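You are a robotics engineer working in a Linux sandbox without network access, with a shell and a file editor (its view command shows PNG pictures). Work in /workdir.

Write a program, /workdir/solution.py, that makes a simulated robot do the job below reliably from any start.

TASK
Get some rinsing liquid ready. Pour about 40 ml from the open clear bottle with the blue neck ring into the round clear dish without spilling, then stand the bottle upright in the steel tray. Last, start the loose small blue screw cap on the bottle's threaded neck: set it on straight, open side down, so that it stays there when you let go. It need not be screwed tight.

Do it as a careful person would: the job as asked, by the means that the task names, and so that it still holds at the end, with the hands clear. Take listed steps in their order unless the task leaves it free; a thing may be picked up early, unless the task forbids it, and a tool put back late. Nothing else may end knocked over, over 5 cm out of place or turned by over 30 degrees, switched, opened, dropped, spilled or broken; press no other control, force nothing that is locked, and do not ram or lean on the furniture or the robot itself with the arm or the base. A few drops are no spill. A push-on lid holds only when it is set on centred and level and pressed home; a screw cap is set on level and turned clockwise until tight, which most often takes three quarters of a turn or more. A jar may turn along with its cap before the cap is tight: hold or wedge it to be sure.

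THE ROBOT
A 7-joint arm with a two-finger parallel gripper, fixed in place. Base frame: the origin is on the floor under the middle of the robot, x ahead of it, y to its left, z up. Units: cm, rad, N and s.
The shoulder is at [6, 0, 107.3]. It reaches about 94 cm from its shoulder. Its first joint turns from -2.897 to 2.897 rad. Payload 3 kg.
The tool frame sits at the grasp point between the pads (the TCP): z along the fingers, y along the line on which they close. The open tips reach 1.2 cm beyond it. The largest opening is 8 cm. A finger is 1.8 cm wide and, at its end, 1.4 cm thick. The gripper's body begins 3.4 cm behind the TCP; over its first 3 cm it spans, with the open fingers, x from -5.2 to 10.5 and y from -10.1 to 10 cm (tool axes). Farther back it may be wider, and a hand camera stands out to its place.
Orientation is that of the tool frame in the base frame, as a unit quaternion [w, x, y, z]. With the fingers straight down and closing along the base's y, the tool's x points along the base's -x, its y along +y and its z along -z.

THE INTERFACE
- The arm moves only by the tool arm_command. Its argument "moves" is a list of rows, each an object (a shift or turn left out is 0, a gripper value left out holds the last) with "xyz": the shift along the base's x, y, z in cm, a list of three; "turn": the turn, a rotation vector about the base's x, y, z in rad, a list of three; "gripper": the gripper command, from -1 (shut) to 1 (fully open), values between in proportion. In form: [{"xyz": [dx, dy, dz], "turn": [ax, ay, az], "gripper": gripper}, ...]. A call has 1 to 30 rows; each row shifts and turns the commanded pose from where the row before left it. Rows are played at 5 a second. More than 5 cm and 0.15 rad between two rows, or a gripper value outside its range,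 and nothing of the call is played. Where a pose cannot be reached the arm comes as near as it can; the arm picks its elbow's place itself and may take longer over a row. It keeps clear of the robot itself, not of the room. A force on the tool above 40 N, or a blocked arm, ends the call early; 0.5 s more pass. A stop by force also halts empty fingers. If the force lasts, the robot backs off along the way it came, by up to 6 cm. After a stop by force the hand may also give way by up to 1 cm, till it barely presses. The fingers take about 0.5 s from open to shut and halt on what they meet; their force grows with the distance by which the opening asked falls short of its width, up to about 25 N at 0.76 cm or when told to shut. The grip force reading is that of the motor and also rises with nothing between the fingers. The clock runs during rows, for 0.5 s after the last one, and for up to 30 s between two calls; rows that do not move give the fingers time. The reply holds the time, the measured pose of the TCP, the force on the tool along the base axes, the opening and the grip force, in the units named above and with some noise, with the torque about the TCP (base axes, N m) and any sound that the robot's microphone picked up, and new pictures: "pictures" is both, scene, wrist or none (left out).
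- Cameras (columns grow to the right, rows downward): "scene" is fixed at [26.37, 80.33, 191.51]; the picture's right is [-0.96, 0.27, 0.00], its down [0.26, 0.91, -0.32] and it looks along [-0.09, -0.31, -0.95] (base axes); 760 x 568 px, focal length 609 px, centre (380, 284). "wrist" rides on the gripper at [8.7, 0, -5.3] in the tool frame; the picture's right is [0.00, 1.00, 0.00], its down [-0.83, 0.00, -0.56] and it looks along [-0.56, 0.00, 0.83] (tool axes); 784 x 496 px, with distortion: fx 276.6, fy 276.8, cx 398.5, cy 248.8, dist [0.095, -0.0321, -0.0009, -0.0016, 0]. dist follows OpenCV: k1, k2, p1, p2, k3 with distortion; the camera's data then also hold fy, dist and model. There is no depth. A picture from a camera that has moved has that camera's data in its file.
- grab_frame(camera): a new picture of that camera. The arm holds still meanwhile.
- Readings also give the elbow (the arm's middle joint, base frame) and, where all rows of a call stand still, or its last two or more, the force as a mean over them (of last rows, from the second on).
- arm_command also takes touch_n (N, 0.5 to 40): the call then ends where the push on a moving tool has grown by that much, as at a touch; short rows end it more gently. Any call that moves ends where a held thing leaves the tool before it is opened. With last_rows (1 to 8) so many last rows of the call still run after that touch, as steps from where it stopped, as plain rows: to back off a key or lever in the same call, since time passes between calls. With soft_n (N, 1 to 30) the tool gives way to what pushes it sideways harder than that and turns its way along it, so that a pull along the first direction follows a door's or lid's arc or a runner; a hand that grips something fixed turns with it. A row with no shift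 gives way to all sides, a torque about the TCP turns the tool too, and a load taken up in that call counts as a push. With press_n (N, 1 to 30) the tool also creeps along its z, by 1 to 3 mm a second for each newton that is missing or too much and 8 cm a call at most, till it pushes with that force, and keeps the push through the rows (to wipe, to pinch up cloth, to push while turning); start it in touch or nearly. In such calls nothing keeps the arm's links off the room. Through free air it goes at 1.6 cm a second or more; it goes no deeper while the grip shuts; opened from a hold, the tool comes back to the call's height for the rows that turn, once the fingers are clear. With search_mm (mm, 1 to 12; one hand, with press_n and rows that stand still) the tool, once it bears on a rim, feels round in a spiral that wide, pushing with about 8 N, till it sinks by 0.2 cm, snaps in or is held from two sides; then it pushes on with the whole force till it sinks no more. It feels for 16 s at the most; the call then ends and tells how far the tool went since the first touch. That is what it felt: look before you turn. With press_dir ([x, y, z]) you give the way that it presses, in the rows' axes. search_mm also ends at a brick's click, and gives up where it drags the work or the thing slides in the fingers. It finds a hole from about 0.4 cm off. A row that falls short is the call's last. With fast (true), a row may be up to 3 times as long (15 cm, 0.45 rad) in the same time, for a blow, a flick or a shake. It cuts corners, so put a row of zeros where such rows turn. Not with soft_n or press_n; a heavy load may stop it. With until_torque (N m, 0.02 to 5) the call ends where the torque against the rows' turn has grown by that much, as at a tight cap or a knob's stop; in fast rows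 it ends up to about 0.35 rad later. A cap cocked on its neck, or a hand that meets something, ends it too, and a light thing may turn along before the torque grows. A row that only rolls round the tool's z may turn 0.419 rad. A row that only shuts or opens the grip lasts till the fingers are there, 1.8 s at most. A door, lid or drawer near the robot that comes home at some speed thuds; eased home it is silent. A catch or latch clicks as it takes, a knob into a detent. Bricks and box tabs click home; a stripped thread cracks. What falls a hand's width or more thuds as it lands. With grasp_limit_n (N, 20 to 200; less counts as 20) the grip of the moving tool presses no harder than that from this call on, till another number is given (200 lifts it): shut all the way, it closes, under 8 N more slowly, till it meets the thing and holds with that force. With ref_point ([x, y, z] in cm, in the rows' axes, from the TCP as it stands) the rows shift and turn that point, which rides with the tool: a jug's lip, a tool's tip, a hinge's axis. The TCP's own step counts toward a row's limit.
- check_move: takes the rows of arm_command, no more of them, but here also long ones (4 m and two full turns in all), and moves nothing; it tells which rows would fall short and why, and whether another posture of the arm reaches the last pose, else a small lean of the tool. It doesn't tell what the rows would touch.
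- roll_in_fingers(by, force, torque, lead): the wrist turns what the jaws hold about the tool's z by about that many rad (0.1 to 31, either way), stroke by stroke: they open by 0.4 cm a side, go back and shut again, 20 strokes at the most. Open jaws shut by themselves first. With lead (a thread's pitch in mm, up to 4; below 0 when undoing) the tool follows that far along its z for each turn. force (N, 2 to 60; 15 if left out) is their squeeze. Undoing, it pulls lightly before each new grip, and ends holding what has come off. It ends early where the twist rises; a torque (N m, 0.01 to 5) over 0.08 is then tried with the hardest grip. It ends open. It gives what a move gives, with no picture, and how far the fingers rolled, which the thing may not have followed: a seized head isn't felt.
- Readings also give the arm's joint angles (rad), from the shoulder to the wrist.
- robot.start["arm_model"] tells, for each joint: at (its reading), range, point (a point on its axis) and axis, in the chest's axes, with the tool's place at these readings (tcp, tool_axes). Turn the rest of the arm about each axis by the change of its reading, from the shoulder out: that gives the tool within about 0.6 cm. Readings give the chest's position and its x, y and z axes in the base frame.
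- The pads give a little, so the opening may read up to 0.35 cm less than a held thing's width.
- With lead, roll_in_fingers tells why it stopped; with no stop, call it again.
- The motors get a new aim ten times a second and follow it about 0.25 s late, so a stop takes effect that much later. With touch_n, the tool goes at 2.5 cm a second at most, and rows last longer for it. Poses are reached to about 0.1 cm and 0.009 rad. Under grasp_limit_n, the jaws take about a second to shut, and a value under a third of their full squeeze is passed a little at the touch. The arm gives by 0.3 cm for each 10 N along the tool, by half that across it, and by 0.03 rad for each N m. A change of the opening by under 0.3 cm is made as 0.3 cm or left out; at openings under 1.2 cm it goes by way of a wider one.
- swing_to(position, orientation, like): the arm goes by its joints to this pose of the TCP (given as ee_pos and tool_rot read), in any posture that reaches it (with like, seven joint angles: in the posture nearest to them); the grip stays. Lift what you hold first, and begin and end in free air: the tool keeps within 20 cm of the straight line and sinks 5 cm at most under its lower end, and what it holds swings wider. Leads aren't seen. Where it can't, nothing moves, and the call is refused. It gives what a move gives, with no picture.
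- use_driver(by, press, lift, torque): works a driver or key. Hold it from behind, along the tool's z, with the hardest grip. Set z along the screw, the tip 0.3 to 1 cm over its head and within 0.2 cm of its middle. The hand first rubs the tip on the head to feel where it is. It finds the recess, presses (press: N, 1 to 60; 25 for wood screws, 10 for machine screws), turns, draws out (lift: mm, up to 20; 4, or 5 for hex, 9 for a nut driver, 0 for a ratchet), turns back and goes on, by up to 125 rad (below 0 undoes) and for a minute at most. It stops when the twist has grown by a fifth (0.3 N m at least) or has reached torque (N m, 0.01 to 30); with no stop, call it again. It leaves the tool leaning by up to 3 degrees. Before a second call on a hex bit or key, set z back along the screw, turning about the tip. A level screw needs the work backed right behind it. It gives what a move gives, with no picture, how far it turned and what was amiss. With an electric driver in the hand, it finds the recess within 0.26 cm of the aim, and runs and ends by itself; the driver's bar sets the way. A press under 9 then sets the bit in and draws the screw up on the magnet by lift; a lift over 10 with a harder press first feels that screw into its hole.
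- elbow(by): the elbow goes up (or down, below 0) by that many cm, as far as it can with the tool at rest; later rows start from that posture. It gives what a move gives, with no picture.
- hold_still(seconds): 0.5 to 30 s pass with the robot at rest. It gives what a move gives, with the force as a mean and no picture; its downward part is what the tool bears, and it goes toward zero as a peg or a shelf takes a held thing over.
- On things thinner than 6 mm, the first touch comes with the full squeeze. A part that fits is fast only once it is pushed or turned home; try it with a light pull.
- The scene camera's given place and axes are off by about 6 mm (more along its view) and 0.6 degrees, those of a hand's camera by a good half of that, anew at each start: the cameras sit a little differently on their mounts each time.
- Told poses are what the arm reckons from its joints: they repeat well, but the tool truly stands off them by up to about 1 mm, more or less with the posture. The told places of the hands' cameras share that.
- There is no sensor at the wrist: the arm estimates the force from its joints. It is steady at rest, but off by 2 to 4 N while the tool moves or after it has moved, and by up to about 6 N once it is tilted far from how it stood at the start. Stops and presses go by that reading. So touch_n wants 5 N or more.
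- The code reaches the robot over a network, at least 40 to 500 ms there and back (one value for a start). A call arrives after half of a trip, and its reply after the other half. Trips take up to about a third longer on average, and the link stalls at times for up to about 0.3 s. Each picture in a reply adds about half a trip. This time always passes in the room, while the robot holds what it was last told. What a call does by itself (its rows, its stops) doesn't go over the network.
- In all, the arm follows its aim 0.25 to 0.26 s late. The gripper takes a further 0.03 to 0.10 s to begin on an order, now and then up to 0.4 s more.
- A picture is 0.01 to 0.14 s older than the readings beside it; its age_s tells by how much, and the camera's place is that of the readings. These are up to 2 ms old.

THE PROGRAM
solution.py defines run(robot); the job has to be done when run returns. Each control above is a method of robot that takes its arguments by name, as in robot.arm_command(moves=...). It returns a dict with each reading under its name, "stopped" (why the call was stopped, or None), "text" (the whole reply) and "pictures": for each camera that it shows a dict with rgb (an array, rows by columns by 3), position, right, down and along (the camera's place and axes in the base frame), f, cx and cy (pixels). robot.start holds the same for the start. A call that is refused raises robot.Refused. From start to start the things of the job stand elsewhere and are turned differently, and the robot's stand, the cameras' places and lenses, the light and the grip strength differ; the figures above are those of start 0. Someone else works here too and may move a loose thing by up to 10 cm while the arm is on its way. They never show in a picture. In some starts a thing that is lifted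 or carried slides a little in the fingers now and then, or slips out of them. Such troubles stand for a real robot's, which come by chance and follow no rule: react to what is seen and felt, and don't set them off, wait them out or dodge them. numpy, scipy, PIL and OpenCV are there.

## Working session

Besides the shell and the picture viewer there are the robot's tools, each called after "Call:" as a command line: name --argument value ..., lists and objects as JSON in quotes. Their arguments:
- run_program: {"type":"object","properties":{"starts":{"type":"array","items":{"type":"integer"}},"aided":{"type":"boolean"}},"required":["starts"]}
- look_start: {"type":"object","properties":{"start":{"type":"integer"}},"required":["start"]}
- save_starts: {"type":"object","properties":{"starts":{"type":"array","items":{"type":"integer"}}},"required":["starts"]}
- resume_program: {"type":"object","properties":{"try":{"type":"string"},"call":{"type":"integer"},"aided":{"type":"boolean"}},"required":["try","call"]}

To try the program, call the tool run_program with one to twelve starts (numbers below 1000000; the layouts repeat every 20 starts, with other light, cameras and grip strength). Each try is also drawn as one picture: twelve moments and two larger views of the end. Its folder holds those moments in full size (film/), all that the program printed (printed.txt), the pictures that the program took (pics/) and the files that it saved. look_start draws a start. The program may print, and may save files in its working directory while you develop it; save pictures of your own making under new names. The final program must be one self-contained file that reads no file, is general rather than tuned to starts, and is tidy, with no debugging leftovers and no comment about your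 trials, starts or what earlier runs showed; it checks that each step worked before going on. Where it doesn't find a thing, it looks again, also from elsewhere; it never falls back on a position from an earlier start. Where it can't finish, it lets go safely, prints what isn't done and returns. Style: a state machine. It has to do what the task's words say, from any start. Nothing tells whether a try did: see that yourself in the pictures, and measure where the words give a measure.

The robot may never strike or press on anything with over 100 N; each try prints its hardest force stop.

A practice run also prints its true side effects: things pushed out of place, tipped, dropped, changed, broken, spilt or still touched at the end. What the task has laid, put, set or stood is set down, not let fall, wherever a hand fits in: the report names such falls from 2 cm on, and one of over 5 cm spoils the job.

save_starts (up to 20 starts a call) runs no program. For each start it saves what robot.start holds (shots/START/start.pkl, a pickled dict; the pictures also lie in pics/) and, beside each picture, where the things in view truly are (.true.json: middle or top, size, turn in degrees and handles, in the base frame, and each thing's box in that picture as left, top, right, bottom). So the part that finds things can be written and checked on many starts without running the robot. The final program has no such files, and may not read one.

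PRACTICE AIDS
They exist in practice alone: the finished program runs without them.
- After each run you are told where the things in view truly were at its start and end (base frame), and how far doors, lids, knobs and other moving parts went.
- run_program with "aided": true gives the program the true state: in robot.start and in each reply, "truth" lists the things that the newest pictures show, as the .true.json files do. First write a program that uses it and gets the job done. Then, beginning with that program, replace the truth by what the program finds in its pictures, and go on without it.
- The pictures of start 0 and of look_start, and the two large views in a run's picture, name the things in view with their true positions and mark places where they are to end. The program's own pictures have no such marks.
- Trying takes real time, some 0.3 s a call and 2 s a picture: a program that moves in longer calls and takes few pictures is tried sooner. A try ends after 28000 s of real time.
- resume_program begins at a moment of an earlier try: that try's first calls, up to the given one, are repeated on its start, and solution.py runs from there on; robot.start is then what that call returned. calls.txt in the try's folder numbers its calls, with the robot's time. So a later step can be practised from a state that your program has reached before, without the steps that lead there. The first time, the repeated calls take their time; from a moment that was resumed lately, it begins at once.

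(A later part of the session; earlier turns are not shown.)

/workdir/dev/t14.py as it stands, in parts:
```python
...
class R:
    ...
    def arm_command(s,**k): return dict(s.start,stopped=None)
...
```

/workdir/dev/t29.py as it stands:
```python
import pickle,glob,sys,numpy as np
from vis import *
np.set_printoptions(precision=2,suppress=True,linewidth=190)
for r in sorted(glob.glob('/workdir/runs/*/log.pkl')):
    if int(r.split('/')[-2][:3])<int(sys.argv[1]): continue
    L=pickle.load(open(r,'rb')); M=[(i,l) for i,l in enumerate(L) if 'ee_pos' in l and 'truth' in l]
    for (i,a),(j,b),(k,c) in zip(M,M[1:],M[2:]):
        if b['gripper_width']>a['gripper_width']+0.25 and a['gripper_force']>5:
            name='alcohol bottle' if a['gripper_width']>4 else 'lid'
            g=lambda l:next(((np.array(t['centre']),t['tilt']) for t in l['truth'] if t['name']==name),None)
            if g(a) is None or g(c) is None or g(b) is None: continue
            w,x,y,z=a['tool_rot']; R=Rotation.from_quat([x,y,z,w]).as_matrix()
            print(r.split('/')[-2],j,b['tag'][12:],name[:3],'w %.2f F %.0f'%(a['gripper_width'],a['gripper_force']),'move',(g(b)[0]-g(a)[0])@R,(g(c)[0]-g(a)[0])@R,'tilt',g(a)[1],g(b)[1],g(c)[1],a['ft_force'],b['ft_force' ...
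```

```bash
cd /workdir/runs; grep -h glance 020_*/full.txt | sed 's/np.float64//g' | sort | uniq -c | sort -k3,3 | awk '{print $3,$4,$5}' | tr '\n' ';' ; echo; cd /workdir/dev; python3 t29.py 20; python3 doses.py 18 | tail -60
```

```text
cap (0.34, (0.54));cap (0.47, (0.61));cap (0.81, (1.0));cap (0.85, (1.0));cap (0.86, (1.0));cap (1.05, (0.9));cap (0.53, (1.0));cap (0.83, (1.0));cap (0.84, (1.0));cap (0.92, (1.0));cap (1.41, (1.0));cap (0.46, (1.0));cap None ;dish (0.0, (0.97));dish (0.01, (0.75));dish (0.01, (0.77));dish (0.01, (0.96));dish (0.01, (0.97));dish (0.13, (0.79));dish (0.14, (0.79));dish (0.14, (0.8));dish (0.16, (0.79));dish (0.22, (0.98));dish (0.31, (1.0));dish (0.32, (0.98));dish (0.37, (1.0));dish (0.38, (1.0));dish (0.41, (0.97));dish (0.46, (0.98));dish (0.46, (1.0));dish (0.48, (0.98));dish (0.48, (0.99));dish (0.51, (0.97));dish (0.56, (0.97));dish (0.64, (0.97));dish (0.81, (0.99));dish (0.83, (0.99));dish (0.9, (0.7));dish (1.03, (0.87));dish (1.08, (0.87));dish (1.17, (0.81));dish (1.18, (0.82));dish (1.51, (0.99));dish (1.52, (0.99));dish (1.55, (0.99));dish (1.58, (0.99));dish (1.6, (0.75));dish (1.6, (0.99));dish (1.61, (0.99));dish (1.65, (0.99));dish (1.66, (0.74));dish (1.67, (0.75));dish (0.27, (0.98));dish (0.74, (1.0));dish (0.84, (0.99));tray (0.39, (0.98));tray (0.46, (0.66));tray (0.47, (0.65));tray (0.52, (0.43));tray (0.53, (0.75));tray (0.55, (0.78));tray (0.58, (0.99));tray (0.58, (1.0));tray (0.59, (0.95));tray (0.79, (0.71));tray (0.8, (0.92));tray (0.8, (0.93));tray (0.81, (0.92));tray (0.97, (0.41));tray (0.98, (0.98));tray (1.06, (0.41));tray (1.47, (0.5));tray (1.47, (0.6));tray (1.47, (0.61));tray (1.58, (0.57));tray (1.81, (0.64));tray (1.81, (0.75));tray (0.59, (0.98));tray (0.84, (0.97));tray (1.62, (0.45));tray (1.81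, (0.73));tray (0.35, (1.0));tray (0.52, (0.42));tray (0.7, (0.93));tray None ;
020_start0 94 stand_bottle alc w 5.38 F 23 move [0.   0.09 0.04] [0.   0.09 0.04] tilt 0 0 0 [3.6, -0.8, 2.7] [3.6, -0.6, 1.8]
020_start0 131 set_cap lid w 2.90 F 20 move [-0.07  0.07 -0.  ] [-0.07  0.07 -0.  ] tilt 1 0 0 [-0.1, 0.3, 1.3] [0.0, -0.3, 0.7]
020_start12 51 regrip alc w 5.52 F 27 move [-0.    0.09 -0.04] [-0.    0.09 -0.04] tilt 0 0 0 [-1.3, -3.4, 2.9] [-1.0, -2.8, 2.5]
020_start12 160 regrip alc w 5.49 F 27 move [ 0.    0.31 -0.03] [ 0.    0.31 -0.03] tilt 0 0 0 [-0.7, -2.4, 3.1] [-0.9, -2.2, 3.0]
020_start12 188 recover alc w 5.49 F 27 move [-0.1   0.38  0.34] [-0.1   0.38  0.34] tilt 5 0 0 [-0.5, -2.8, 2.7] [-1.1, -2.4, 2.4]
020_start12 220 stand_bottle alc w 5.46 F 26 move [0. 0. 0.] [0. 0. 0.] tilt 0 0 0 [1.6, -4.2, 2.6] [1.5, -4.1, 2.0]
020_start12 257 set_cap lid w 2.91 F 16 move [0. 0. 0.] [0. 0. 0.] tilt 0 0 0 [0.1, -1.2, 1.1] [0.1, -1.3, 0.7]
020_start13 73 stand_bottle alc w 5.40 F 31 move [-0.   -1.2  -0.09] [-0.   -1.13 -0.3 ] tilt 0 0 0 [1.1, -0.1, 0.3] [1.0, -0.1, -0.4]
020_start13 115 set_cap lid w 2.90 F 22 move [ 0.08 -0.11  0.  ] [ 0.08 -0.11  0.  ] tilt 0 0 0 [-0.4, -0.3, 0.7] [-0.6, -0.5, 0.4]
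020_start15 71 stand_bottle alc w 5.50 F 25 move [0. 0. 0.] [0. 0. 0.] tilt 0 0 0 [1.0, 0.2, 3.9] [0.9, 0.1, 3.4]
020_start15 108 set_cap lid w 2.90 F 20 move [0. 0. 0.] [0. 0. 0.] tilt 0 0 0 [-0.1, -0.5, 1.3] [-0.1, -0.8, 0.5]
020_start17 77 stand_bottle alc w 5.43 F 27 move [0. 0. 0.] [0. 0. 0.] tilt 0 0 0 [-1.2, 0.6, 1.7] [-1.2, 0.6, 1.3]
020_start17 114 set_cap lid w 2.90 F 17 move [0. 0. 0.] [0. 0. 0.] tilt 0 0 0 [0.3, 0.5, 1.1] [-1.4, -0.1, 1.1]
020_start18 73 stand_bottle alc w 5.42 F 36 move [0. 0. 0.] [0. 0. 0.] tilt 0 0 0 [0.5, -1.6, -0.8] [1.0, -1.8, -2.0]
020_start18 110 set_cap lid w 2.91 F 19 move [0. 0. 0.] [0. 0. 0.] tilt 0 0 0 [0.2, 1.1, 1.5] [0.1, 0.3, 0.2]
020_start19 98 stand_bottle alc w 5.50 F 44 move [0. 0. 0.] [0. 0. 0.] tilt 1 0 0 [2.6, 1.0, 1.6] [2.6, 1.4, 0.6]
020_start19 135 set_cap lid w 2.92 F 18 move [0. 0. 0.] [0. 0. 0.] tilt 0 0 0 [0.5, 1.7, 2.5] [-0.3, -0.1, 1.1]
020_start35 61 regrip alc w 5.40 F 28 move [0.   0.45 0.03] [0.   0.45 0.03] tilt 0 0 0 [-0.2, -1.2, -0.1] [-0.4, -0.4, -0.5]
020_start35 99 regrip alc w 5.45 F 29 move [-0.    1.11  0.1 ] [-0.1   1.56 -0.41] tilt 3 2 0 [0.2, -2.1, -0.2] [-0.2, -1.6, 0.0]
020_start35 175 stand_bottle alc w 5.42 F 30 move [0. 0. 0.] [0. 0. 0.] tilt 0 0 0 [-0.3, 0.0, -0.9] [-0.3, 0.1, -1.4]
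020_start35 212 set_cap lid w 2.90 F 18 move [0. 0. 0.] [0. 0. 0.] tilt 0 0 0 [1.2, 1.4, 0.8] [1.2, 1.3, 0.0]
020_start4 83 stand_bottle alc w 5.44 F 37 move [0. 0. 0.] [0. 0. 0.] tilt 0 0 0 [-1.7, 0.8, 1.1] [-1.7, 0.9, 0.8]
020_start4 120 set_cap lid w 2.92 F 20 move [ 0.05 -0.09  0.  ] [ 0.05 -0.09  0.  ] tilt 0 0 0 [-1.1, 0.5, -0.4] [-1.1, 0.2, -1.3]
020_start7 67 stand_bottle alc w 5.50 F 37 move [-0.    0.06  0.08] [-0.    0.06  0.08] tilt 0 0 0 [0.8, 3.7, 1.6] [0.8, 4.0, 1.1]
020_start7 110 set_cap lid w 2.86 F 18 move [0. 0. 0.] [0. 0. 0.] tilt 0 0 0 [0.9, 0.4, 1.2] [1.5, 0.5, -1.2]
020_start8 99 stand_bottle alc w 5.38 F 35 move [0. 0. 0.] [0. 0. 0.] tilt 0 0 0 [2.2, 0.9, -4.6] [2.1, 1.2, -5.3]
020_start8 136 set_cap lid w 2.89 F 20 move [0. 0. 0.] [0. 0. 0.] tilt 0 0 0 [1.8, -0.8, -0.1] [1.4, -0.9, -0.7]
020_start9 79 stand_bottle alc w 5.43 F 33 move [ 0.    1.26 -0.12] [ 0.    1.27 -0.35] tilt 0 0 0 [-2.3, -0.6, 3.3] [-1.9, -0.3, 2.9]
020_start9 117 set_cap lid w 2.93 F 21 move [-0.12  0.29  0.1 ] [-0.12  0.29  0.1 ] tilt 1 0 0 [-0.8, 0.4, 0.7] [-1.6, 0.3, -0.8]
019_start11 24 grip 1 first 83.41 tilt 84.44 set 0.8 T 7.1 7.32 -> 5.96 
019_start11 40 grip 1 first 84.30 tilt 85.24 set 0.9 T 7.1 5.96 -> 5.52 
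019_start12 52 grip 2 first 82.10 tilt 83.48 set 1.1 T 9.3 7.28 -> 6.52 regrip
019_start12 102 grip 3 first 83.01 tilt 83.95 set 1.2 T 8.9 6.52 -> 6.40 
019_start12 116 grip 3 first 84.09 tilt 85.16 set 1.2 T 9.0 6.40 -> 5.88 
019_start12 130 grip 3 first 85.07 tilt 86.31 set 1.1 T 9.1 5.88 -> 5.16 regrip
019_start14 24 grip 1 first 82.25 tilt 83.48 set 0.7 T 6.3 7.28 -> 6.32 regrip
019_start14 72 grip 2 first 84.36 tilt 85.63 set 0.8 T 7.6 6.32 -> 5.38 
019_start16 26 grip 1 first 83.10 tilt 84.55 set 1.0 T 8.0 7.30 -> 6.14 
019_start16 44 grip 1 first 84.87 tilt 86.33 set 0.8 T 7.7 6.14 -> 5.56 
019_start16 62 grip 1 first 85.57 tilt 86.26 set 0.8 T 7.9 5.56 -> 5.40 regrip
019_start3 24 grip 1 first 83.50 tilt 84.43 set 0.9 T 6.9 7.28 -> 6.06 
019_start3 38 grip 1 first 84.47 tilt 85.85 set 0.9 T 8.7 6.06 -> 5.24 
019_start4 33 grip 1 first 83.54 tilt 84.14 set 0.8 T 7.6 7.36 -> 6.28 
019_start4 51 grip 1 first 84.83 tilt 85.86 set 0.8 T 7.6 6.28 -> 5.62 
019_start4 69 grip 1 first 84.82 tilt 86.07 set 0.7 T 6.3 5.62 -> 5.42 
019_start6 26 grip 1 first 82.40 tilt 83.48 set 0.9 T 8.1 7.26 -> 6.40 regrip
019_start6 129 grip 4 first 83.03 tilt 84.34 set 0.9 T 7.9 6.40 -> 6.04 
019_start6 145 grip 4 first 84.81 tilt 85.79 set 1.0 T 7.9 6.04 -> 5.46 
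019_start7 26 grip 1 first 82.35 tilt 83.27 set 0.8 T 7.1 7.28 -> 6.44 regrip
019_start7 78 grip 2 first 83.06 tilt 84.33 set 0.8 T 7.1 6.44 -> 6.28 
019_start7 94 grip 2 first 85.74 tilt 86.65 set 0.8 T 1.2 6.28 -> 6.02 regrip
019_start7 275 grip 7 first 85.16 tilt 87.00 set 0.8 T 7.0 6.02 -> 5.16 
019_start8 25 grip 1 first 83.36 tilt 84.49 set 1.1 T 9.2 7.28 -> 6.06 
019_start8 39 grip 1 first 84.59 tilt 86.10 set 1.1 T 9.2 6.06 -> 5.20 
019_start9 35 grip 1 first 83.48 tilt 84.16 set 0.9 T 8.4 7.30 -> 6.08 
019_start9 51 grip 1 first 84.39 tilt 85.43 set 0.9 T 8.3 6.08 -> 5.62 
019_start9 67 grip 1 first 84.74 tilt 85.79 set 0.9 T 8.3 5.62 -> 5.50 
020_start0 38 grip 1 first 83.80 tilt 84.61 set 1.0 T 7.9 7.34 -> 6.06 
020_start0 53 grip 1 first 84.85 tilt 85.87 set 1.0 T 8.1 6.06 -> 5.62 
020_start0 68 grip 1 first 85.07 tilt 86.22 set 1.0 T 7.6 5.62 -> 5.40 
020_start12 32 grip 1 first 82.52 tilt 83.91 set 1.8 T 9.5 7.30 -> 6.08 regrip
020_start12 96 grip 2 first 84.40 tilt 85.46 set 1.1 T 8.9 6.08 -> 5.58 
020_start12 111 grip 2 first 84.65 tilt 85.76 set 1.2 T 9.1 5.58 -> 5.54 
020_start12 126 grip 2 first 84.74 tilt 86.23 set 1.1 T 8.9 5.54 -> 5.54 
020_start12 141 grip 2 first 85.55 tilt 86.11 set 1.3 T 9.0 5.54 -> 5.38 regrip
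020_start13 30 grip 1 first 83.58 tilt 84.96 set 0.8 T 7.7 7.26 -> 5.86 
020_start13 47 grip 1 first 84.74 tilt 86.11 set 0.9 T 7.8 5.86 -> 5.08 
020_start15 32 grip 1 first 83.55 tilt 84.93 set 1.0 T 7.7 7.30 -> 5.72 
020_start15 47 grip 1 first 84.36 tilt 85.63 set 1.0 T 7.9 5.72 -> 5.50 
020_start17 32 grip 1 first 83.74 tilt 84.77 set 0.8 T 7.5 7.30 -> 5.94 
020_start17 49 grip 1 first 84.66 tilt 85.92 set 0.8 T 7.5 5.94 -> 5.44 
020_start18 30 grip 1 first 83.81 tilt 84.38 set 0.9 T 7.8 7.30 -> 6.20 
020_start18 47 grip 1 first 84.84 tilt 86.22 set 0.9 T 7.7 6.20 -> 5.32 
020_start19 30 grip 1 first 83.83 tilt 84.39 set 0.8 T 6.6 7.28 -> 6.24 
020_start19 47 grip 1 first 85.06 tilt 86.14 set 1.0 T 8.2 6.24 -> 5.56 
020_start19 66 grip 1 first 85.31 tilt 86.44 set 0.8 T 6.6 5.56 -> 5.42 
020_start35 40 grip 1 first 82.55 tilt 83.81 set 0.9 T 7.5 7.28 -> 6.36 regrip
020_start35 132 grip 3 first 84.04 tilt 85.42 set 0.8 T 7.5 6.38 -> 5.68 
020_start35 149 grip 3 first 85.08 tilt 86.11 set 0.9 T 7.6 5.68 -> 5.22 
020_start4 38 grip 1 first 83.59 tilt 84.74 set 0.8 T 7.5 7.34 -> 6.00 
020_start4 57 grip 1 first 84.72 tilt 85.86 set 0.7 T 7.6 6.00 -> 5.54 
020_start7 32 grip 1 first 83.56 tilt 85.04 set 0.9 T 7.2 7.26 -> 5.92 
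020_start7 49 grip 1 first 85.07 tilt 85.99 set 0.8 T 7.2 5.92 -> 5.24 
020_start8 30 grip 1 first 83.45 tilt 84.58 set 1.1 T 9.2 7.32 -> 5.76 
020_start8 45 grip 1 first 84.11 tilt 85.05 set 1.2 T 9.2 5.76 -> 5.70 
020_start8 60 grip 1 first 84.59 tilt 85.37 set 1.2 T 9.2 5.70 -> 5.62 
020_start8 75 grip 1 first 84.69 tilt 85.74 set 1.2 T 9.2 5.62 -> 5.26 
020_start9 30 grip 1 first 83.81 tilt 84.54 set 1.0 T 8.4 7.30 -> 5.98 
020_start9 47 grip 1 first 84.63 tilt 85.45 set 0.9 T 8.2 5.98 -> 5.50 
```

```bash
cd /workdir/dev; cat t29.py rd.py; python3 rd.py 020_start13 "range(68,80)" "alcohol bottle"; python3 rd.py 020_start12 "range(60,70)"; sed -n 55,72p ../runs/020_start12/calls.txt | cut -c1-250
```

```text
import pickle,glob,sys,numpy as np
from vis import *
np.set_printoptions(precision=2,suppress=True,linewidth=190)
for r in sorted(glob.glob('/workdir/runs/*/log.pkl')):
    if int(r.split('/')[-2][:3])<int(sys.argv[1]): continue
    L=pickle.load(open(r,'rb')); M=[(i,l) for i,l in enumerate(L) if 'ee_pos' in l and 'truth' in l]
    for (i,a),(j,b),(k,c) in zip(M,M[1:],M[2:]):
        if b['gripper_width']>a['gripper_width']+0.25 and a['gripper_force']>5:
            name='alcohol bottle' if a['gripper_width']>4 else 'lid'
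            g=lambda l:next(((np.array(t['centre']),t['tilt']) for t in l['truth'] if t['name']==name),None)
            if g(a) is None or g(c) is None or g(b) is None: continue
            w,x,y,z=a['tool_rot']; R=Rotation.from_quat([x,y,z,w]).as_matrix()
            print(r.split('/')[-2],j,b['tag'][12:],name[:3],'w %.2f F %.0f'%(a['gripper_width'],a['gripper_force']),'move',(g(b)[0]-g(a)[0])@R,(g(c)[0]-g(a)[0])@R,'tilt',g(a)[1],g(b)[1],g(c)[1],a['ft_force'],b['ft_force'])
import pickle,sys
L=pickle.load(open(f'/workdir/runs/{sys.argv[1]}/log.pkl','rb'))
for i in eval(sys.argv[2]):
    l=L[i]
    tr=[(t['centre'],t.get('tilt')) for t in l.get('truth',[]) if t['name']==(sys.argv[3] if len(sys.argv)>3 else 'alcohol bottle') and 'centre' in t]
    if 'ee_pos' in l: print(i,l['tag'],l['time_s'],l['ee_pos'],l['ft_force'],l['wrist_torque'],l['gripper_width'],l['gripper_force'],l['stopped'],len(l.get('kw',{}).get('moves',[])),tr)
    else: print(i,l['tag'],tr)
68 arm_command:stand_bottle 91.4 [17.29, 65.53, 96.82] [1.0, 0.2, -2.3] [0.12, 0.19, 0.01] 5.4 31.8 None 8 [([17.3, 65.5, 96.2], 0)]
69 grab_frame:stand_bottle [([17.3, 65.6, 96.2], 0)]
70 arm_command:stand_bottle 94.0 [9.46, 66.49, 96.74] [0.4, 0.3, -2.1] [0.17, 0.18, -0.02] 5.4 31.1 None 8 [([9.4, 66.5, 96.1], 0)]
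71 grab_frame:stand_bottle [([9.5, 66.5, 96.1], 0)]
72 arm_command:stand_bottle 97.4 [9.44, 66.55, 94.44] [1.1, -0.1, 0.3] [0.05, 0.2, 0.08] 5.4 31.0 stopped in row 12: the force on the tool changed by as much as was asked; the commanded pose now lies on the row's line, as far along as the tool got 15 [([9.4, 66.6, 93.8], 0)]
73 arm_command:stand_bottle 99.7 [9.43, 66.55, 94.44] [1.0, -0.1, -0.4] [0.11, 0.18, 0.17] 8.0 0.1 None 6 [([8.5, 67.4, 93.8], 0)]
74 arm_command:stand_bottle 102.0 [6.22, 63.33, 95.49] [-0.4, 0.8, -0.4] [0.1, 0.29, -0.11] 8.0 0.0 None 8 [([8.4, 67.2, 93.8], 0)]
75 grab_frame:stand_bottle [([8.4, 67.2, 93.8], 0)]
76 arm_command:stand_bottle 104.4 [3.03, 60.21, 106.44] [1.0, -0.4, -1.8] [0.28, 0.1, 0.02] 8.0 0.1 None 7 [([8.4, 67.2, 93.8], 0)]
77 arm_command:view_tray 106.2 [2.98, 60.2, 116.07] [0.3, -1.8, -0.4] [0.06, 0.27, 0.08] 8.0 0.1 None 6 [([8.4, 67.2, 93.8], 0)]
78 swing_to:view_tray 108.7 [3.76, 62.65, 116.11] [-0.6, -0.3, 0.3] [0.16, 0.19, 0.06] 8.0 0.0 None 0 [([8.4, 67.2, 93.8], 0)]
79 grab_frame:view_tray [([8.4, 67.2, 93.8], 0)]
60 arm_command:view_bottle 107.1 [24.67, 71.26, 104.45] [-1.6, -2.0, 1.9] [0.27, -0.26, 0.3] 8.01 0.0 None 7 [([26.6, 71.0, 93.4], 0)]
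61 grab_frame:view_bottle [([26.6, 71.0, 93.4], 0)]
62 arm_command:view_bottle 111.3 [25.73, 69.23, 104.21] [1.1, -2.0, 0.4] [0.18, 0.19, 0.14] 8.01 0.0 None 13 [([26.6, 71.0, 93.4], 0)]
63 grab_frame:view_bottle [([26.6, 71.0, 93.4], 0)]
64 arm_command:grasp_bottle 116.2 [18.37, 67.4, 99.18] [-0.9, -1.8, 2.8] [-0.12, 0.16, 0.52] 8.01 0.1 None 14 [([26.6, 71.0, 93.4], 0)]
65 arm_command:recover 118.6 [18.45, 67.37, 110.07] [0.0, -2.4, 1.3] [-0.03, 0.0, 0.56] 8.01 0.0 None 7 [([26.6, 71.0, 93.4], 0)]
66 arm_command:view_tray 120.6 [18.33, 67.35, 116.01] [-0.8, -2.5, 1.7] [-0.04, 0.22, 0.33] 8.01 0.0 None 5 [([26.6, 71.0, 93.4], 0)]
67 swing_to:view_tray 123.1 [-3.71, 63.04, 116.08] [0.8, -0.8, 0.5] [0.21, 0.17, 0.12] 8.01 0.1 None 0 [([26.6, 71.0, 93.4], 0)]
68 grab_frame:view_tray [([26.6, 71.0, 93.4], 0)]
69 arm_command:view_bottle 126.4 [-3.67, 63.05, 116.06] [1.0, -0.9, 0.7] [0.2, 0.2, 0.14] 8.01 0.1 None 3 [([26.6, 71.0, 93.4], 0)]
55 97.5 s arm_command
56 100.0 s arm_command
57 101.4 s arm_command
58 104.1 s swing_to
59 104.5 s grab_frame
60 107.1 s arm_command
61 107.5 s grab_frame
62 111.3 s arm_command
63 111.7 s grab_frame
64 116.2 s arm_command
65 118.6 s arm_command
66 120.6 s arm_command
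67 123.1 s swing_to
68 123.6 s grab_frame
69 126.4 s arm_command
70 129.1 s swing_to
71 129.5 s grab_frame
72 132.1 s arm_command
```

```bash
cd /workdir/dev; python3 - <<'E'
import pickle,numpy as np
from vis import *
np.set_printoptions(precision=3,suppress=True,linewidth=190)
L=pickle.load(open('/workdir/runs/020_start12/log.pkl','rb'))
for i in (60,62,64,65,66):
    print(i,L[i]['text']); print(L[i]['kw']['moves'][-1])
E
```

```text
60 time_s: 107.1
ee_pos: [24.67, 71.26, 104.45]
tool_rot: [0.016, 0.951, -0.051, 0.305]
ft_force: [-1.6, -2.0, 1.9]
wrist_torque: [0.27, -0.26, 0.3]
gripper_width: 8.01
gripper_force: 0.0
joint angles: [1.457, 0.634, 0.0, 1.29, -0.653, 1.283, -1.365]
elbow: [8.9, 25.2, 127.91]
joints allow a turn about the tool's z of: [4.014, -2.269]
chest position: [0.0, 0.0, 107.3]
chest axes: [[1.0, 0.0, 0.0], [0.0, 1.0, 0.0], [0.0, 0.0, 1.0]]
{'xyz': [0.3149498473856873, -0.032523990713528406, -0.7243562227611733], 'turn': [0.0, 0.0, 0.0]}
62 time_s: 111.3
ee_pos: [25.73, 69.23, 104.21]
tool_rot: [-0.161, 0.808, 0.502, 0.262]
ft_force: [1.1, -2.0, 0.4]
wrist_torque: [0.18, 0.19, 0.14]
gripper_width: 8.01
gripper_force: 0.0
joint angles: [1.005, 0.354, 0.288, 1.901, -0.588, 0.326, -2.505]
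elbow: [13.89, 16.79, 134.21]
joints allow a turn about the tool's z of: [5.585, -1.222]
chest position: [0.0, -0.01, 107.3]
chest axes: [[1.0, 0.0, 0.0], [0.0, 1.0, 0.0], [0.0, 0.0, 1.0]]
{'xyz': [0.02676115863842199, -0.050721716822835106, -0.005158845116611133], 'turn': [-1.9503883937156507e-17, 1.132749820998316e-17, 0.030543261909900987]}
64 time_s: 116.2
ee_pos: [18.37, 67.4, 99.18]
tool_rot: [-0.171, 0.686, 0.171, 0.686]
ft_force: [-0.9, -1.8, 2.8]
wrist_torque: [-0.12, 0.16, 0.52]
gripper_width: 8.01
gripper_force: 0.1
joint angles: [1.763, 0.539, -0.127, 1.906, -1.792, 1.309, -0.658]
elbow: [2.6, 22.99, 130.19]
joints allow a turn about the tool's z of: [2.618, -2.967]
chest position: [0.0, 0.0, 107.3]
chest axes: [[1.0, 0.0, 0.0], [0.0, 1.0, 0.0], [0.0, 0.0, 1.0]]
{'xyz': [0.0, 0.0, -0.8912527384867843], 'turn': [0.0, 0.0, 0.0]}
65 time_s: 118.6
ee_pos: [18.45, 67.37, 110.07]
tool_rot: [-0.147, 0.692, 0.147, 0.692]
ft_force: [0.0, -2.4, 1.3]
wrist_torque: [-0.03, 0.0, 0.56]
gripper_width: 8.01
gripper_force: 0.0
joint angles: [1.745, 0.344, -0.115, 1.923, -1.772, 1.278, -0.84]
elbow: [3.7, 18.28, 134.29]
joints allow a turn about the tool's z of: [2.793, -2.793]
chest position: [0.0, 0.0, 107.3]
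chest axes: [[1.0, 0.0, 0.0], [0.0, 1.0, 0.0], [0.0, 0.0, 1.0]]
{'xyz': [0.0, 0.0, 0.6761636642184499], 'turn': [0.0, 0.0, 0.0]}
66 time_s: 120.6
ee_pos: [18.33, 67.35, 116.01]
tool_rot: [-0.146, 0.692, 0.146, 0.692]
ft_force: [-0.8, -2.5, 1.7]
wrist_torque: [-0.04, 0.22, 0.33]
gripper_width: 8.01
gripper_force: 0.0
joint angles: [1.735, 0.26, -0.105, 1.902, -1.751, 1.262, -0.948]
elbow: [4.2, 16.0, 135.71]
joints allow a turn about the tool's z of: [2.967, -2.618]
chest position: [0.0, 0.0, 107.3]
chest axes: [[1.0, 0.0, 0.0], [0.0, 1.0, 0.0], [0.0, 0.0, 1.0]]
{'xyz': [0.0, 0.0, 0.6587354030550188], 'turn': [0.0, 0.0, 0.0]}
```

```bash
cd /workdir; cp solution.py dev/sol_020.py; cat > solution.py <<'E'
def run(robot):
    def show(r,tag):
        t=[(t['centre'],t.get('tilt')) for t in r.get('truth',[]) if t['name']=='alcohol bottle']
        print(tag,r['time_s'],r['gripper_width'],r['gripper_force'],r['ee_pos'],r['ft_force'],r['wrist_torque'],t)
    show(robot.start,'start')
    for o in (5.0,5.3,5.6,5.9,6.2,6.6,7.2,8.0):
        r=robot.arm_command(moves=[{'gripper':o/4-1},{},{}],pictures='wrist')
        show(r,o)
E
```

```text
(no output)
```

Call:
resume_program --try "020_start13" --call 72 --aided true

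```text
start 13: the program ran to its end; ended at 109 s after 8 calls; force stops 0; side effects: none; picture: runs/021_start13/film.png
truly, at the start (base frame, cm): alcohol bottle middle [22.5, 60.0, 93.4], turned 178.0 degrees; rinsing dish middle [52.2, 62.0, 88.0], turned -134.0 degrees; steel parts tray top [9.3, 66.8, 86.3], turned -4.0 degrees; lid middle [7.0, 55.0, 86.8], turned 0.0 degrees; steel parts tray middle [9.3, 66.8, 87.1], turned -2.0 degrees
truly, at the end (base frame, cm): alcohol bottle middle [9.5, 66.5, 93.8], turned -155.0 degrees; rinsing dish middle [52.2, 62.0, 88.0], turned -134.0 degrees; steel parts tray middle [9.3, 66.8, 87.1], turned -2.0 degrees; green circuit board middle [5.0, 76.0, 86.7], turned 5.0 degrees; wire splice middle [18.0, 75.5, 86.3], turned -5.0 degrees; blue circuit board middle [5.0, 87.0, 86.7], turned 12.0 degrees; red circuit board middle [16.0, 90.0, 86.7], turned -8.0 degrees; precision screwdriver middle [33.5, 82.1, 86.8], turned -104.0 degrees; precision screwdriver middle [-6.7, 88.5, 86.8], turned -66.0 degrees; cell charger button middle [7.8, 97.5, 88.2], slid to -0.0 (shut 0.0, open 0.2); insulating tape middle [28.0, 92.0, 86.9], turned 0.0 degrees; cell charger middle [5.0, 101.0, 87.6], turned 0.0 degrees; rechargeable cell middle [17.8, 101.5, 86.7], turned 180.0 degrees; rechargeable cell middle [21.3, 101.5, 86.7], turned 180.0 degrees; rechargeable cell middle [24.8, 101.5, 86.7], turned 180.0 degrees; cell tester button middle [42.8, 88.5, 88.2], slid to -0.0 (shut 0.0, open 0.2)
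truly, parts that move: cell charger button slides from 0 (shut) to 2 (open) mm: -0 at the start, -0 to -0 on the way, -0 at the end; cell tester button slides from 0 (shut) to 2 (open) mm: -0 at the start, -0 to -0 on the way, -0 at the end; alcohol spray bottle trigger turns from 0 (shut) to 20 (open) degrees: -0 at the start, -0 to -0 on the way, -0 at the end
start 97.4 5.4 31.6 [9.44, 66.57, 94.45] [1.1, -0.1, 0.3] [0.05, 0.2, 0.08] [([9.4, 66.6, 93.8], 0)]
5.0 98.7 5.42 20.8 [9.44, 66.57, 94.45] [1.0, 0.1, -0.5] [0.09, 0.22, 0.09] [([9.4, 66.6, 93.8], 0)]
5.3 100.1 5.42 21.1 [9.44, 66.57, 94.45] [1.0, 0.1, -0.4] [0.08, 0.22, 0.09] [([9.4, 66.6, 93.8], 0)]
5.6 101.9 5.63 0.0 [9.44, 66.57, 94.45] [1.3, -0.9, -0.3] [0.08, 0.26, 0.15] [([9.5, 66.5, 93.8], 0)]
5.9 103.3 5.92 0.0 [9.44, 66.57, 94.45] [1.2, -0.9, -0.3] [0.09, 0.26, 0.15] [([9.5, 66.5, 93.8], 0)]
6.2 104.6 6.22 0.0 [9.44, 66.57, 94.45] [1.1, -0.8, -0.3] [0.09, 0.26, 0.15] [([9.5, 66.5, 93.8], 0)]
6.6 106.0 6.61 0.1 [9.43, 66.58, 94.45] [1.1, -0.9, -0.3] [0.08, 0.26, 0.15] [([9.5, 66.5, 93.8], 0)]
7.2 107.7 7.22 0.0 [9.44, 66.57, 94.45] [1.1, -0.9, -0.3] [0.08, 0.26, 0.16] [([9.5, 66.5, 93.8], 0)]
8.0 109.2 8.0 0.1 [9.44, 66.58, 94.45] [1.2, -0.9, -0.3] [0.08, 0.26, 0.16] [([9.5, 66.5, 93.8], 0)]
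```

```bash
cd /workdir; cat > solution.py <<'E'
def run(robot):
    def show(r,tag):
        t=[(t['centre'],t.get('tilt')) for t in r.get('truth',[]) if t['name']=='alcohol bottle']
        print(tag,r['time_s'],r['gripper_width'],r['gripper_force'],r['ee_pos'],r['ft_force'],r['wrist_torque'],t)
    show(robot.start,'start')
    for o in (6.0,8.0):
        r=robot.arm_command(moves=[{'gripper':o/4-1},{},{}],pictures='wrist')
        show(r,o)
E
```

```text
(no output)
```

Call:
resume_program --try "020_start13" --call 72 --aided true

```text
start 13: the program ran to its end; ended at 101 s after 2 calls; force stops 0; side effects: alcohol is still touched; picture: runs/022_start13/film.png
truly, at the start (base frame, cm): alcohol bottle middle [22.5, 60.0, 93.4], turned 178.0 degrees; rinsing dish middle [52.2, 62.0, 88.0], turned -134.0 degrees; steel parts tray top [9.3, 66.8, 86.3], turned -4.0 degrees; lid middle [7.0, 55.0, 86.8], turned 0.0 degrees; steel parts tray middle [9.3, 66.8, 87.1], turned -2.0 degrees
truly, at the end (base frame, cm): alcohol bottle middle [8.5, 67.4, 93.8], turned -158.0 degrees; rinsing dish middle [52.2, 62.0, 88.0], turned -134.0 degrees; steel parts tray top [9.3, 66.8, 86.3], turned -4.0 degrees; steel parts tray middle [9.3, 66.8, 87.1], turned -2.0 degrees; green circuit board middle [5.0, 76.0, 86.7], turned 5.0 degrees; wire splice middle [18.0, 75.5, 86.3], turned -5.0 degrees; blue circuit board middle [5.0, 87.0, 86.7], turned 12.0 degrees; red circuit board middle [16.0, 90.0, 86.7], turned -8.0 degrees; precision screwdriver middle [33.5, 82.1, 86.8], turned -104.0 degrees; precision screwdriver middle [-6.7, 88.5, 86.8], turned -66.0 degrees; cell charger button middle [7.8, 97.5, 88.2], slid to -0.0 (shut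 0.0, open 0.2); insulating tape middle [28.0, 92.0, 86.9], turned 0.0 degrees; cell charger middle [5.0, 101.0, 87.6], turned 0.0 degrees; rechargeable cell middle [17.8, 101.5, 86.7], turned 180.0 degrees; rechargeable cell middle [21.3, 101.5, 86.7], turned 180.0 degrees; rechargeable cell middle [24.8, 101.5, 86.7], turned 180.0 degrees
truly, parts that move: cell charger button slides from 0 (shut) to 2 (open) mm: -0 at the start, -0 to -0 on the way, -0 at the end; cell tester button slides from 0 (shut) to 2 (open) mm: -0 at the start, -0 to -0 on the way, -0 at the end
start 97.4 5.4 31.6 [9.44, 66.57, 94.45] [1.1, -0.1, 0.3] [0.05, 0.2, 0.08] [([9.4, 66.6, 93.8], 0)]
6.0 98.9 6.01 0.3 [9.43, 66.57, 94.44] [1.0, 0.3, -0.5] [0.14, 0.2, 0.14] [([9.2, 66.7, 93.8], 0)]
8.0 100.5 8.0 0.0 [9.44, 66.57, 94.45] [1.0, 0.5, -0.3] [0.18, 0.19, 0.08] [([8.5, 67.4, 93.8], 0)]
```

```bash
cd /workdir; cat > solution.py <<'E'
def run(robot):
    def show(r,tag):
        t=[(t['centre'],t.get('tilt')) for t in r.get('truth',[]) if t['name']=='alcohol bottle']
        print(tag,r['time_s'],r['gripper_width'],r['gripper_force'],r['ee_pos'],r['ft_force'],r['wrist_torque'],t)
    show(robot.start,'start')
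    for o in (5.65,6.0,8.0):
        r=robot.arm_command(moves=[{'gripper':o/4-1},{},{}],pictures='wrist')
        show(r,o)
E
```

```text
(no output)
```

Call:
resume_program --try "020_start13" --call 72 --aided true

```text
start 13: the program ran to its end; ended at 102 s after 3 calls; force stops 0; side effects: none; picture: runs/023_start13/film.png
truly, at the start (base frame, cm): alcohol bottle middle [22.5, 60.0, 93.4], turned 178.0 degrees; rinsing dish middle [52.2, 62.0, 88.0], turned -134.0 degrees; steel parts tray top [9.3, 66.8, 86.3], turned -4.0 degrees; lid middle [7.0, 55.0, 86.8], turned 0.0 degrees; steel parts tray middle [9.3, 66.8, 87.1], turned -2.0 degrees
truly, at the end (base frame, cm): alcohol bottle middle [9.4, 66.5, 93.8], turned -156.0 degrees; rinsing dish middle [52.2, 62.0, 88.0], turned -134.0 degrees; steel parts tray top [9.3, 66.8, 86.3], turned -4.0 degrees; steel parts tray middle [9.3, 66.8, 87.1], turned -2.0 degrees; green circuit board middle [5.0, 76.0, 86.7], turned 5.0 degrees; wire splice middle [18.0, 75.5, 86.3], turned -5.0 degrees; blue circuit board middle [5.0, 87.0, 86.7], turned 12.0 degrees; red circuit board middle [16.0, 90.0, 86.7], turned -8.0 degrees; precision screwdriver middle [33.5, 82.1, 86.8], turned -104.0 degrees; precision screwdriver middle [-6.7, 88.5, 86.8], turned -66.0 degrees; cell charger button middle [7.8, 97.5, 88.2], slid to -0.0 (shut 0.0, open 0.2); insulating tape middle [28.0, 92.0, 86.9], turned 0.0 degrees; cell charger middle [5.0, 101.0, 87.6], turned 0.0 degrees; rechargeable cell middle [17.8, 101.5, 86.7], turned 180.0 degrees; rechargeable cell middle [21.3, 101.5, 86.7], turned 180.0 degrees; rechargeable cell middle [24.8, 101.5, 86.7], turned 180.0 degrees
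truly, parts that move: cell charger button slides from 0 (shut) to 2 (open) mm: -0 at the start, -0 to -0 on the way, -0 at the end; cell tester button slides from 0 (shut) to 2 (open) mm: -0 at the start, -0 to -0 on the way, -0 at the end
start 97.4 5.4 31.6 [9.44, 66.57, 94.45] [1.1, -0.1, 0.3] [0.05, 0.2, 0.08] [([9.4, 66.6, 93.8], 0)]
5.65 99.2 5.61 0.1 [9.44, 66.57, 94.45] [0.9, -0.1, -1.7] [0.15, 0.09, 0.06] [([9.4, 66.5, 93.8], 0)]
6.0 100.6 6.01 0.0 [9.43, 66.57, 94.45] [0.8, 0.0, -1.6] [0.14, 0.09, 0.05] [([9.4, 66.5, 93.8], 0)]
8.0 102.1 8.0 0.0 [9.43, 66.57, 94.45] [0.8, 0.0, -1.7] [0.15, 0.09, 0.05] [([9.4, 66.5, 93.8], 0)]
```

```bash
cd /workdir; cat > solution.py <<'E'
def run(robot):
    def show(r,tag):
        t=[(t['centre'],t.get('tilt')) for t in r.get('truth',[]) if t['name']=='alcohol bottle']
        print(tag,r['time_s'],r['gripper_width'],r['gripper_force'],r['ee_pos'],r['ft_force'],r['wrist_torque'],t)
    show(robot.start,'start')
    w=robot.start['gripper_width']
    r=robot.arm_command(moves=[row for o in (w+0.25,w+0.6,8) for row in ({'gripper':o/4-1},{},{})],pictures='wrist')
    show(r,'end')
E
```

```text
(no output)
```

Call:
resume_program --try "020_start9" --call 78 --aided true

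```text
start 9: the program ran to its end; ended at 108 s after 1 calls; force stops 0; side effects: none; picture: runs/024_start9/film.png
truly, at the start (base frame, cm): alcohol bottle middle [78.6, 15.2, 93.4], turned -151.0 degrees; rinsing dish middle [64.3, 24.9, 88.0], turned 145.0 degrees; steel parts tray top [41.0, 54.3, 86.3], turned 30.0 degrees; lid middle [47.4, 37.5, 86.8], turned -45.0 degrees
truly, at the end (base frame, cm): alcohol bottle middle [41.6, 54.3, 93.8], turned -105.0 degrees; rinsing dish middle [64.3, 24.9, 88.0], turned 145.0 degrees; steel parts tray middle [41.0, 54.3, 87.1], turned 32.0 degrees; marker pen middle [48.1, 63.0, 86.9], turned -41.0 degrees; aluminium work block middle [53.7, 67.9, 87.0], turned -25.0 degrees; green circuit board middle [60.8, 53.8, 86.7], turned -40.0 degrees; precision screwdriver middle [61.4, 70.9, 86.8], turned -111.0 degrees; blue circuit board middle [68.6, 61.5, 86.7], turned -33.0 degrees; solder wire dispenser middle [47.3, 82.0, 86.7], turned 45.0 degrees; wire splice middle [69.7, 44.2, 86.3], turned -50.0 degrees; medium sleeve bundle middle [22.2, 83.9, 87.5], turned -21.0 degrees; red circuit board middle [78.5, 55.9, 86.7], turned -53.0 degrees; cell charger button middle [78.0, 67.0, 88.2], slid to -0.0 (shut 0.0, open 0.2); thin sleeve bundle middle [24.3, 89.2, 87.7], turned -21.0 degrees; thick sleeve bundle middle [18.0, 85.5, 87.6], turned -21.0 degrees; cell charger middle [78.5, 71.4, 87.6], turned -45.0 degrees
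truly, parts that move: cell charger button slides from 0 (shut) to 2 (open) mm: -0 at the start, -0 to -0 on the way, -0 at the end; cell tester button slides from 0 (shut) to 2 (open) mm: -0 at the start, -0 to -0 on the way, -0 at the end; alcohol spray bottle trigger turns from 0 (shut) to 20 (open) degrees: -0 at the start, -0 to -0 on the way, -0 at the end
start 105.7 5.43 32.9 [41.3, 54.21, 94.39] [-2.3, -0.6, 3.3] [-0.15, -0.18, 0.05] [([41.3, 54.2, 93.8], 0)]
end 108.2 8.02 0.0 [41.31, 54.21, 94.39] [-1.6, -0.1, 2.6] [-0.09, -0.24, 0.11] [([41.6, 54.3, 93.8], 0)]
```

Call:
resume_program --try "020_start35" --call 98 --aided true

```text
start 35: the program ran to its end; ended at 146 s after 1 calls; force stops 0; side effects: none; picture: runs/025_start35/film.png
truly, at the start (base frame, cm): alcohol bottle middle [17.7, 61.0, 93.4], turned 146.0 degrees; rinsing dish middle [54.6, 64.4, 88.0], turned 143.0 degrees; steel parts tray top [5.0, 72.0, 86.3], turned -2.0 degrees; lid middle [7.0, 60.0, 86.8], turned 0.0 degrees
truly, at the end (base frame, cm): alcohol bottle middle [18.5, 59.4, 93.4], turned 153.0 degrees; rinsing dish middle [54.6, 64.4, 88.0], turned 143.0 degrees; steel parts tray top [5.0, 72.0, 86.3], turned -2.0 degrees; steel parts tray middle [5.0, 72.0, 87.1], turned 0.0 degrees; wire splice middle [18.0, 80.5, 86.3], turned -5.0 degrees; green circuit board middle [5.0, 81.0, 86.7], turned 5.0 degrees; precision screwdriver middle [33.5, 87.1, 86.8], turned -104.0 degrees; marker pen middle [-10.5, 78.5, 86.9], turned 4.0 degrees; blue circuit board middle [5.0, 92.0, 86.7], turned 12.0 degrees; red circuit board middle [16.0, 95.0, 86.7], turned -8.0 degrees; aluminium work block middle [-10.0, 86.0, 87.0], turned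 20.0 degrees; insulating tape middle [28.0, 97.0, 86.9], turned 0.0 degrees; cell tester button middle [42.8, 93.5, 88.2], slid to -0.0 (shut 0.0, open 0.2); precision screwdriver middle [-6.7, 93.5, 86.8], turned -66.0 degrees; cell tester middle [40.0, 97.0, 87.6], turned 0.0 degrees
truly, parts that move: cell tester button slides from 0 (shut) to 2 (open) mm: -0 at the start, -0 to -0 on the way, -0 at the end; cell charger button slides from 0 (shut) to 2 (open) mm: -0 at the start, -0 to -0 on the way, -0 at the end
start 143.8 5.45 29.5 [18.08, 60.15, 94.24] [0.2, -2.1, -0.2] [0.14, -0.18, -0.05] [([18.1, 60.1, 93.5], 3)]
end 146.3 7.97 0.0 [17.98, 60.18, 94.26] [-0.4, -1.6, -0.4] [0.13, -0.17, -0.02] [([18.5, 59.4, 93.4], 0)]
```

Call:
resume_program --try "020_start13" --call 72 --aided true

```text
start 13: the program ran to its end; ended at 100 s after 1 calls; force stops 0; side effects: none; picture: runs/026_start13/film.png
truly, at the start (base frame, cm): alcohol bottle middle [22.5, 60.0, 93.4], turned 178.0 degrees; rinsing dish middle [52.2, 62.0, 88.0], turned -134.0 degrees; steel parts tray top [9.3, 66.8, 86.3], turned -4.0 degrees; lid middle [7.0, 55.0, 86.8], turned 0.0 degrees; steel parts tray middle [9.3, 66.8, 87.1], turned -2.0 degrees
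truly, at the end (base frame, cm): alcohol bottle middle [9.6, 66.4, 93.8], turned -155.0 degrees; rinsing dish middle [52.2, 62.0, 88.0], turned -134.0 degrees; steel parts tray top [9.3, 66.8, 86.3], turned -4.0 degrees; steel parts tray middle [9.3, 66.8, 87.1], turned -2.0 degrees; green circuit board middle [5.0, 76.0, 86.7], turned 5.0 degrees; wire splice middle [18.0, 75.5, 86.3], turned -5.0 degrees; blue circuit board middle [5.0, 87.0, 86.7], turned 12.0 degrees; red circuit board middle [16.0, 90.0, 86.7], turned -8.0 degrees; precision screwdriver middle [33.5, 82.1, 86.8], turned -104.0 degrees; precision screwdriver middle [-6.7, 88.5, 86.8], turned -66.0 degrees; cell charger button middle [7.8, 97.5, 88.2], slid to -0.0 (shut 0.0, open 0.2); insulating tape middle [28.0, 92.0, 86.9], turned 0.0 degrees; cell charger middle [5.0, 101.0, 87.6], turned 0.0 degrees; rechargeable cell middle [17.8, 101.5, 86.7], turned 180.0 degrees; rechargeable cell middle [21.3, 101.5, 86.7], turned 180.0 degrees; rechargeable cell middle [24.8, 101.5, 86.7], turned 180.0 degrees
truly, parts that move: cell charger button slides from 0 (shut) to 2 (open) mm: -0 at the start, -0 to -0 on the way, -0 at the end; cell tester button slides from 0 (shut) to 2 (open) mm: -0 at the start, -0 to -0 on the way, -0 at the end
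start 97.4 5.4 31.6 [9.44, 66.57, 94.45] [1.1, -0.1, 0.3] [0.05, 0.2, 0.08] [([9.4, 66.6, 93.8], 0)]
end 100.1 8.0 0.1 [9.43, 66.57, 94.44] [0.9, 0.2, -1.5] [0.14, 0.13, 0.05] [([9.6, 66.4, 93.8], 0)]
```

```bash
cd /workdir/dev; cat doses.py t30.py; grep -h "MOVED" ../runs/0*/printed.txt ../runs/0*/full.txt | sort -u | cut -c1-170 | head -40; sed -n '/: pour/,/stand_bottle/p' ../runs/020_start8/full.txt | grep -v "see \|glance" | cut -c1-150 | head -70
```

```text
import pickle,sys,glob,numpy as np
from vis import *
def doses(run):
    L=pickle.load(open(run+'/log.pkl','rb')); out=[]
    st=None; cur=None; grip=0; last_level=None
    for i,l in enumerate(L):
        if 'state' in l:
            st=l['state']
            if st['tag']=='grasp_bottle' and st['carrying']: grip+=1
        if st is None or st['held'] is None: continue
        if 'tool_rot' in l and st['carrying']=='bottle':
            w,x,y,z=l['tool_rot']; R=Rotation.from_quat([x,y,z,w]).as_matrix()
            tilt=np.degrees(np.arccos(min(1,(R@st['held'][1])[2,2])))
            if tilt>80:
                if cur is None: cur=dict(run=run.split('/')[-1],i=i,t0=l['time_s'],before=st['level'],grip=grip,first=tilt,ts=[])
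                cur['tilt']=tilt; cur['ts'].append(l['time_s'])
            elif cur is not None and 't1' not in cur:
                cur['t1']=l['time_s']-0.2*len(l['kw']['moves'])-0.5
        if cur is not None and 't1' in cur and 'state' in l and st['level']!=cur['before']:
            cur['after']=st['level']; cur['regrip']=grip!=cur['grip']; out.append(cur); cur=None
    return out
if __name__=='__main__':
    D=[]
    for r in sorted(glob.glob('/workdir/runs/*')):
        if int(r.split('/')[-1][:3])>=int(sys.argv[1]):
            try: D+=doses(r)
            except FileNotFoundError: pass
    for d in D: print(d['run'],d['i'],'grip',d['grip'],'first %.2f tilt %.2f'%(d['first'],d['tilt']),'set %.1f T %.1f'%(d['ts'][1]-d['t0'],d['t1']-d['t0']),'%.2f -> %.2f'%(d['before'],d['after']),'regrip' if d['regrip'] else '')
    pickle.dump(D,open('doses.pkl','wb'))
import pickle,numpy as np
from scipy.optimize import least_squares
D=[d for d in pickle.load(open('doses.pkl','rb')) if d['t1']-d['t0']>6]
G=sorted({(d['run'],d['grip']) for d in D})
def res(z):
    L0,S,lag=z[:3]; off=dict(zip(G,z[3:]))
    return np.r_[[(min(d['before'],(L0-S*np.radians(d['tilt']+off[(d['run'],d['grip'])]-85)+lag*d['before'])/(1+lag))-d['after'])/0.05 for d in D],z[3:]/0.3]
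r=least_squares(res,np.r_[5.7,24,0.1,np.zeros(len(G))],loss='soft_l1')
print(r.x[:3],res(r.x)[:len(D)].std()*0.05,r.x[3:].std(),r.x[3:].min(),r.x[3:].max())
   ** MOVED bottle (array([ 0.9, 65. , 93.8]), 158) -> [ 1.1 65.2 93.8] call 159 tilt 1
   ** MOVED bottle (array([ 4.3, 61.2, 93.8]), 95) -> [ 4.  61.2 93.8] call 96 tilt 1
   ** MOVED bottle (array([42.4, 54.4, 93.8]), 114) -> [42.4 54.8 93.8] call 115 tilt 1
   ** MOVED cap (array([ 50. , 106. ,  94.9]), 45) -> [12.  55.  86.8] call 49 tilt 0
   ** MOVED cap (array([12. , 55. , 86.8]), 43) -> [ 50.  106.   94.9] call 45 tilt 0
   ** MOVED dish (array([64.3, 24.9, 88. ]), 12) -> [65.7 22.8 88. ] call 13 tilt 0
** MOVED bottle (array([ 0.9, 65. , 93.8]), 158) -> [ 1.1 65.2 93.8] call 159 tilt 1
** MOVED bottle (array([ 4.3, 61.2, 93.8]), 95) -> [ 4.  61.2 93.8] call 96 tilt 1
** MOVED bottle (array([42.4, 54.4, 93.8]), 114) -> [42.4 54.8 93.8] call 115 tilt 1
** MOVED cap (array([ 50. , 106. ,  94.9]), 45) -> [12.  55.  86.8] call 49 tilt 0
** MOVED cap (array([12. , 55. , 86.8]), 43) -> [ 50.  106.   94.9] call 45 tilt 0
** MOVED dish (array([64.3, 24.9, 88. ]), 12) -> [65.7 22.8 88. ] call 13 tilt 0
39 s: pour
    bottle in hand [-8.027  0.041 -0.036] held [-8.029 -0.007  0.02 ] across 0.002 along -0.003 5.4 36.3 41.7
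    bottle in hand [-8.03   0.041 -0.034] held [-8.029 -0.007  0.02 ] across 0.002 along 0.000 5.42 36.2 44.8
    bottle in hand [-8.027  0.042 -0.038] held [-8.029 -0.007  0.02 ] across 0.003 along -0.005 5.42 35.8 47.9
    bottle in hand [-8.039  0.043 -0.03 ] held [-8.029 -0.007  0.02 ] across 0.008 along 0.008 5.42 36.5 52.4
    bottle in hand [-8.033  0.04  -0.041] held [-8.029 -0.007  0.02 ] across 0.007 along -0.004 5.4 36.1 57.0
    bottle in hand [-8.032  0.039 -0.042] held [-8.029 -0.007  0.02 ] across 0.007 along -0.006 5.4 35.7 59.3
    bottle in hand [-8.033  0.039 -0.042] held [-8.029 -0.007  0.02 ] across 0.008 along -0.006 5.4 35.8 61.6
    bottle in hand [-8.032  0.039 -0.045] held [-8.029 -0.007  0.02 ] across 0.008 along -0.008 5.4 35.8 63.9
    bottle in hand [-8.028  0.04  -0.051] held [-8.029 -0.007  0.02 ] across 0.008 along -0.015 5.4 35.8 71.2
    level 5.76 clear 0.73
    DOSE tilt 84.58 from 7.32 got 5.76 bias -0.48
71 s: judge_amount
  33.1 ml poured so far
71 s: pour
    bottle in hand [-8.039  0.04  -0.044] held [-8.029 -0.007  0.02 ] across 0.015 along -0.004 5.4 35.3 76.8
    bottle in hand [-8.032  0.039 -0.056] held [-8.029 -0.007  0.02 ] across 0.014 along -0.017 5.4 35.6 81.7
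    bottle in hand [-8.032  0.04  -0.056] held [-8.029 -0.007  0.02 ] across 0.015 along -0.018 5.4 36.1 83.9
    bottle in hand [-8.033  0.04  -0.058] held [-8.029 -0.007  0.02 ] across 0.016 along -0.019 5.4 35.9 86.2
    bottle in hand [-8.035  0.042 -0.056] held [-8.029 -0.007  0.02 ] across 0.017 along -0.016 5.4 35.8 88.5
    bottle in hand [-8.027  0.04  -0.066] held [-8.029 -0.007  0.02 ] across 0.016 along -0.028 5.4 36.2 95.7
    level 5.70 clear 0.72
    DOSE tilt 85.05 from 5.76 got 5.70 bias -0.15
96 s: judge_amount
  34.4 ml poured so far
96 s: pour
    bottle in hand [-8.048  0.042 -0.048] held [-8.029 -0.007  0.02 ] across 0.024 along -0.003 5.4 35.9 101.2
    bottle in hand [-8.036  0.04  -0.067] held [-8.029 -0.007  0.02 ] across 0.023 along -0.025 5.4 35.8 106.1
    bottle in hand [-8.037  0.04  -0.065] held [-8.029 -0.007  0.02 ] across 0.024 along -0.023 5.4 36.0 108.4
    bottle in hand [-8.038  0.04  -0.066] held [-8.029 -0.007  0.02 ] across 0.025 along -0.023 5.4 35.9 110.6
    bottle in hand [-8.041  0.04  -0.063] held [-8.029 -0.007  0.02 ] across 0.026 along -0.019 5.4 36.1 112.9
    bottle in hand [-8.03   0.038 -0.076] held [-8.029 -0.007  0.02 ] across 0.023 along -0.035 5.4 35.9 120.1
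    level 5.62 clear 0.75
    DOSE tilt 85.37 from 5.70 got 5.62 bias -0.02
120 s: judge_amount
  36.1 ml poured so far
120 s: pour
    bottle in hand [-8.046  0.04  -0.065] held [-8.029 -0.007  0.02 ] across 0.031 along -0.018 5.4 36.4 125.7
    bottle in hand [-8.038  0.038 -0.077] held [-8.029 -0.007  0.02 ] across 0.031 along -0.033 5.4 35.5 130.6
    bottle in hand [-8.035  0.038 -0.082] held [-8.029 -0.007  0.02 ] across 0.031 along -0.039 5.4 35.2 132.9
    bottle in hand [-8.037  0.039 -0.08 ] held [-8.029 -0.007  0.02 ] across 0.032 along -0.036 5.4 36.1 135.1
    bottle in hand [-8.038  0.038 -0.081] held [-8.029 -0.007  0.02 ] across 0.033 along -0.036 5.4 35.4 137.4
    bottle in hand [-8.035  0.039 -0.084] held [-8.029 -0.007  0.02 ] across 0.032 along -0.040 5.4 35.5 144.7
    level 5.26 clear 0.74
    DOSE tilt 85.74 from 5.62 got 5.26 bias -0.46
145 s: judge_amount
  43.7 ml poured so far
145 s: stand_bottle
done: pour 40 ml into the dish
done: stand the bottle in the tray
done: start the cap on the neck
```

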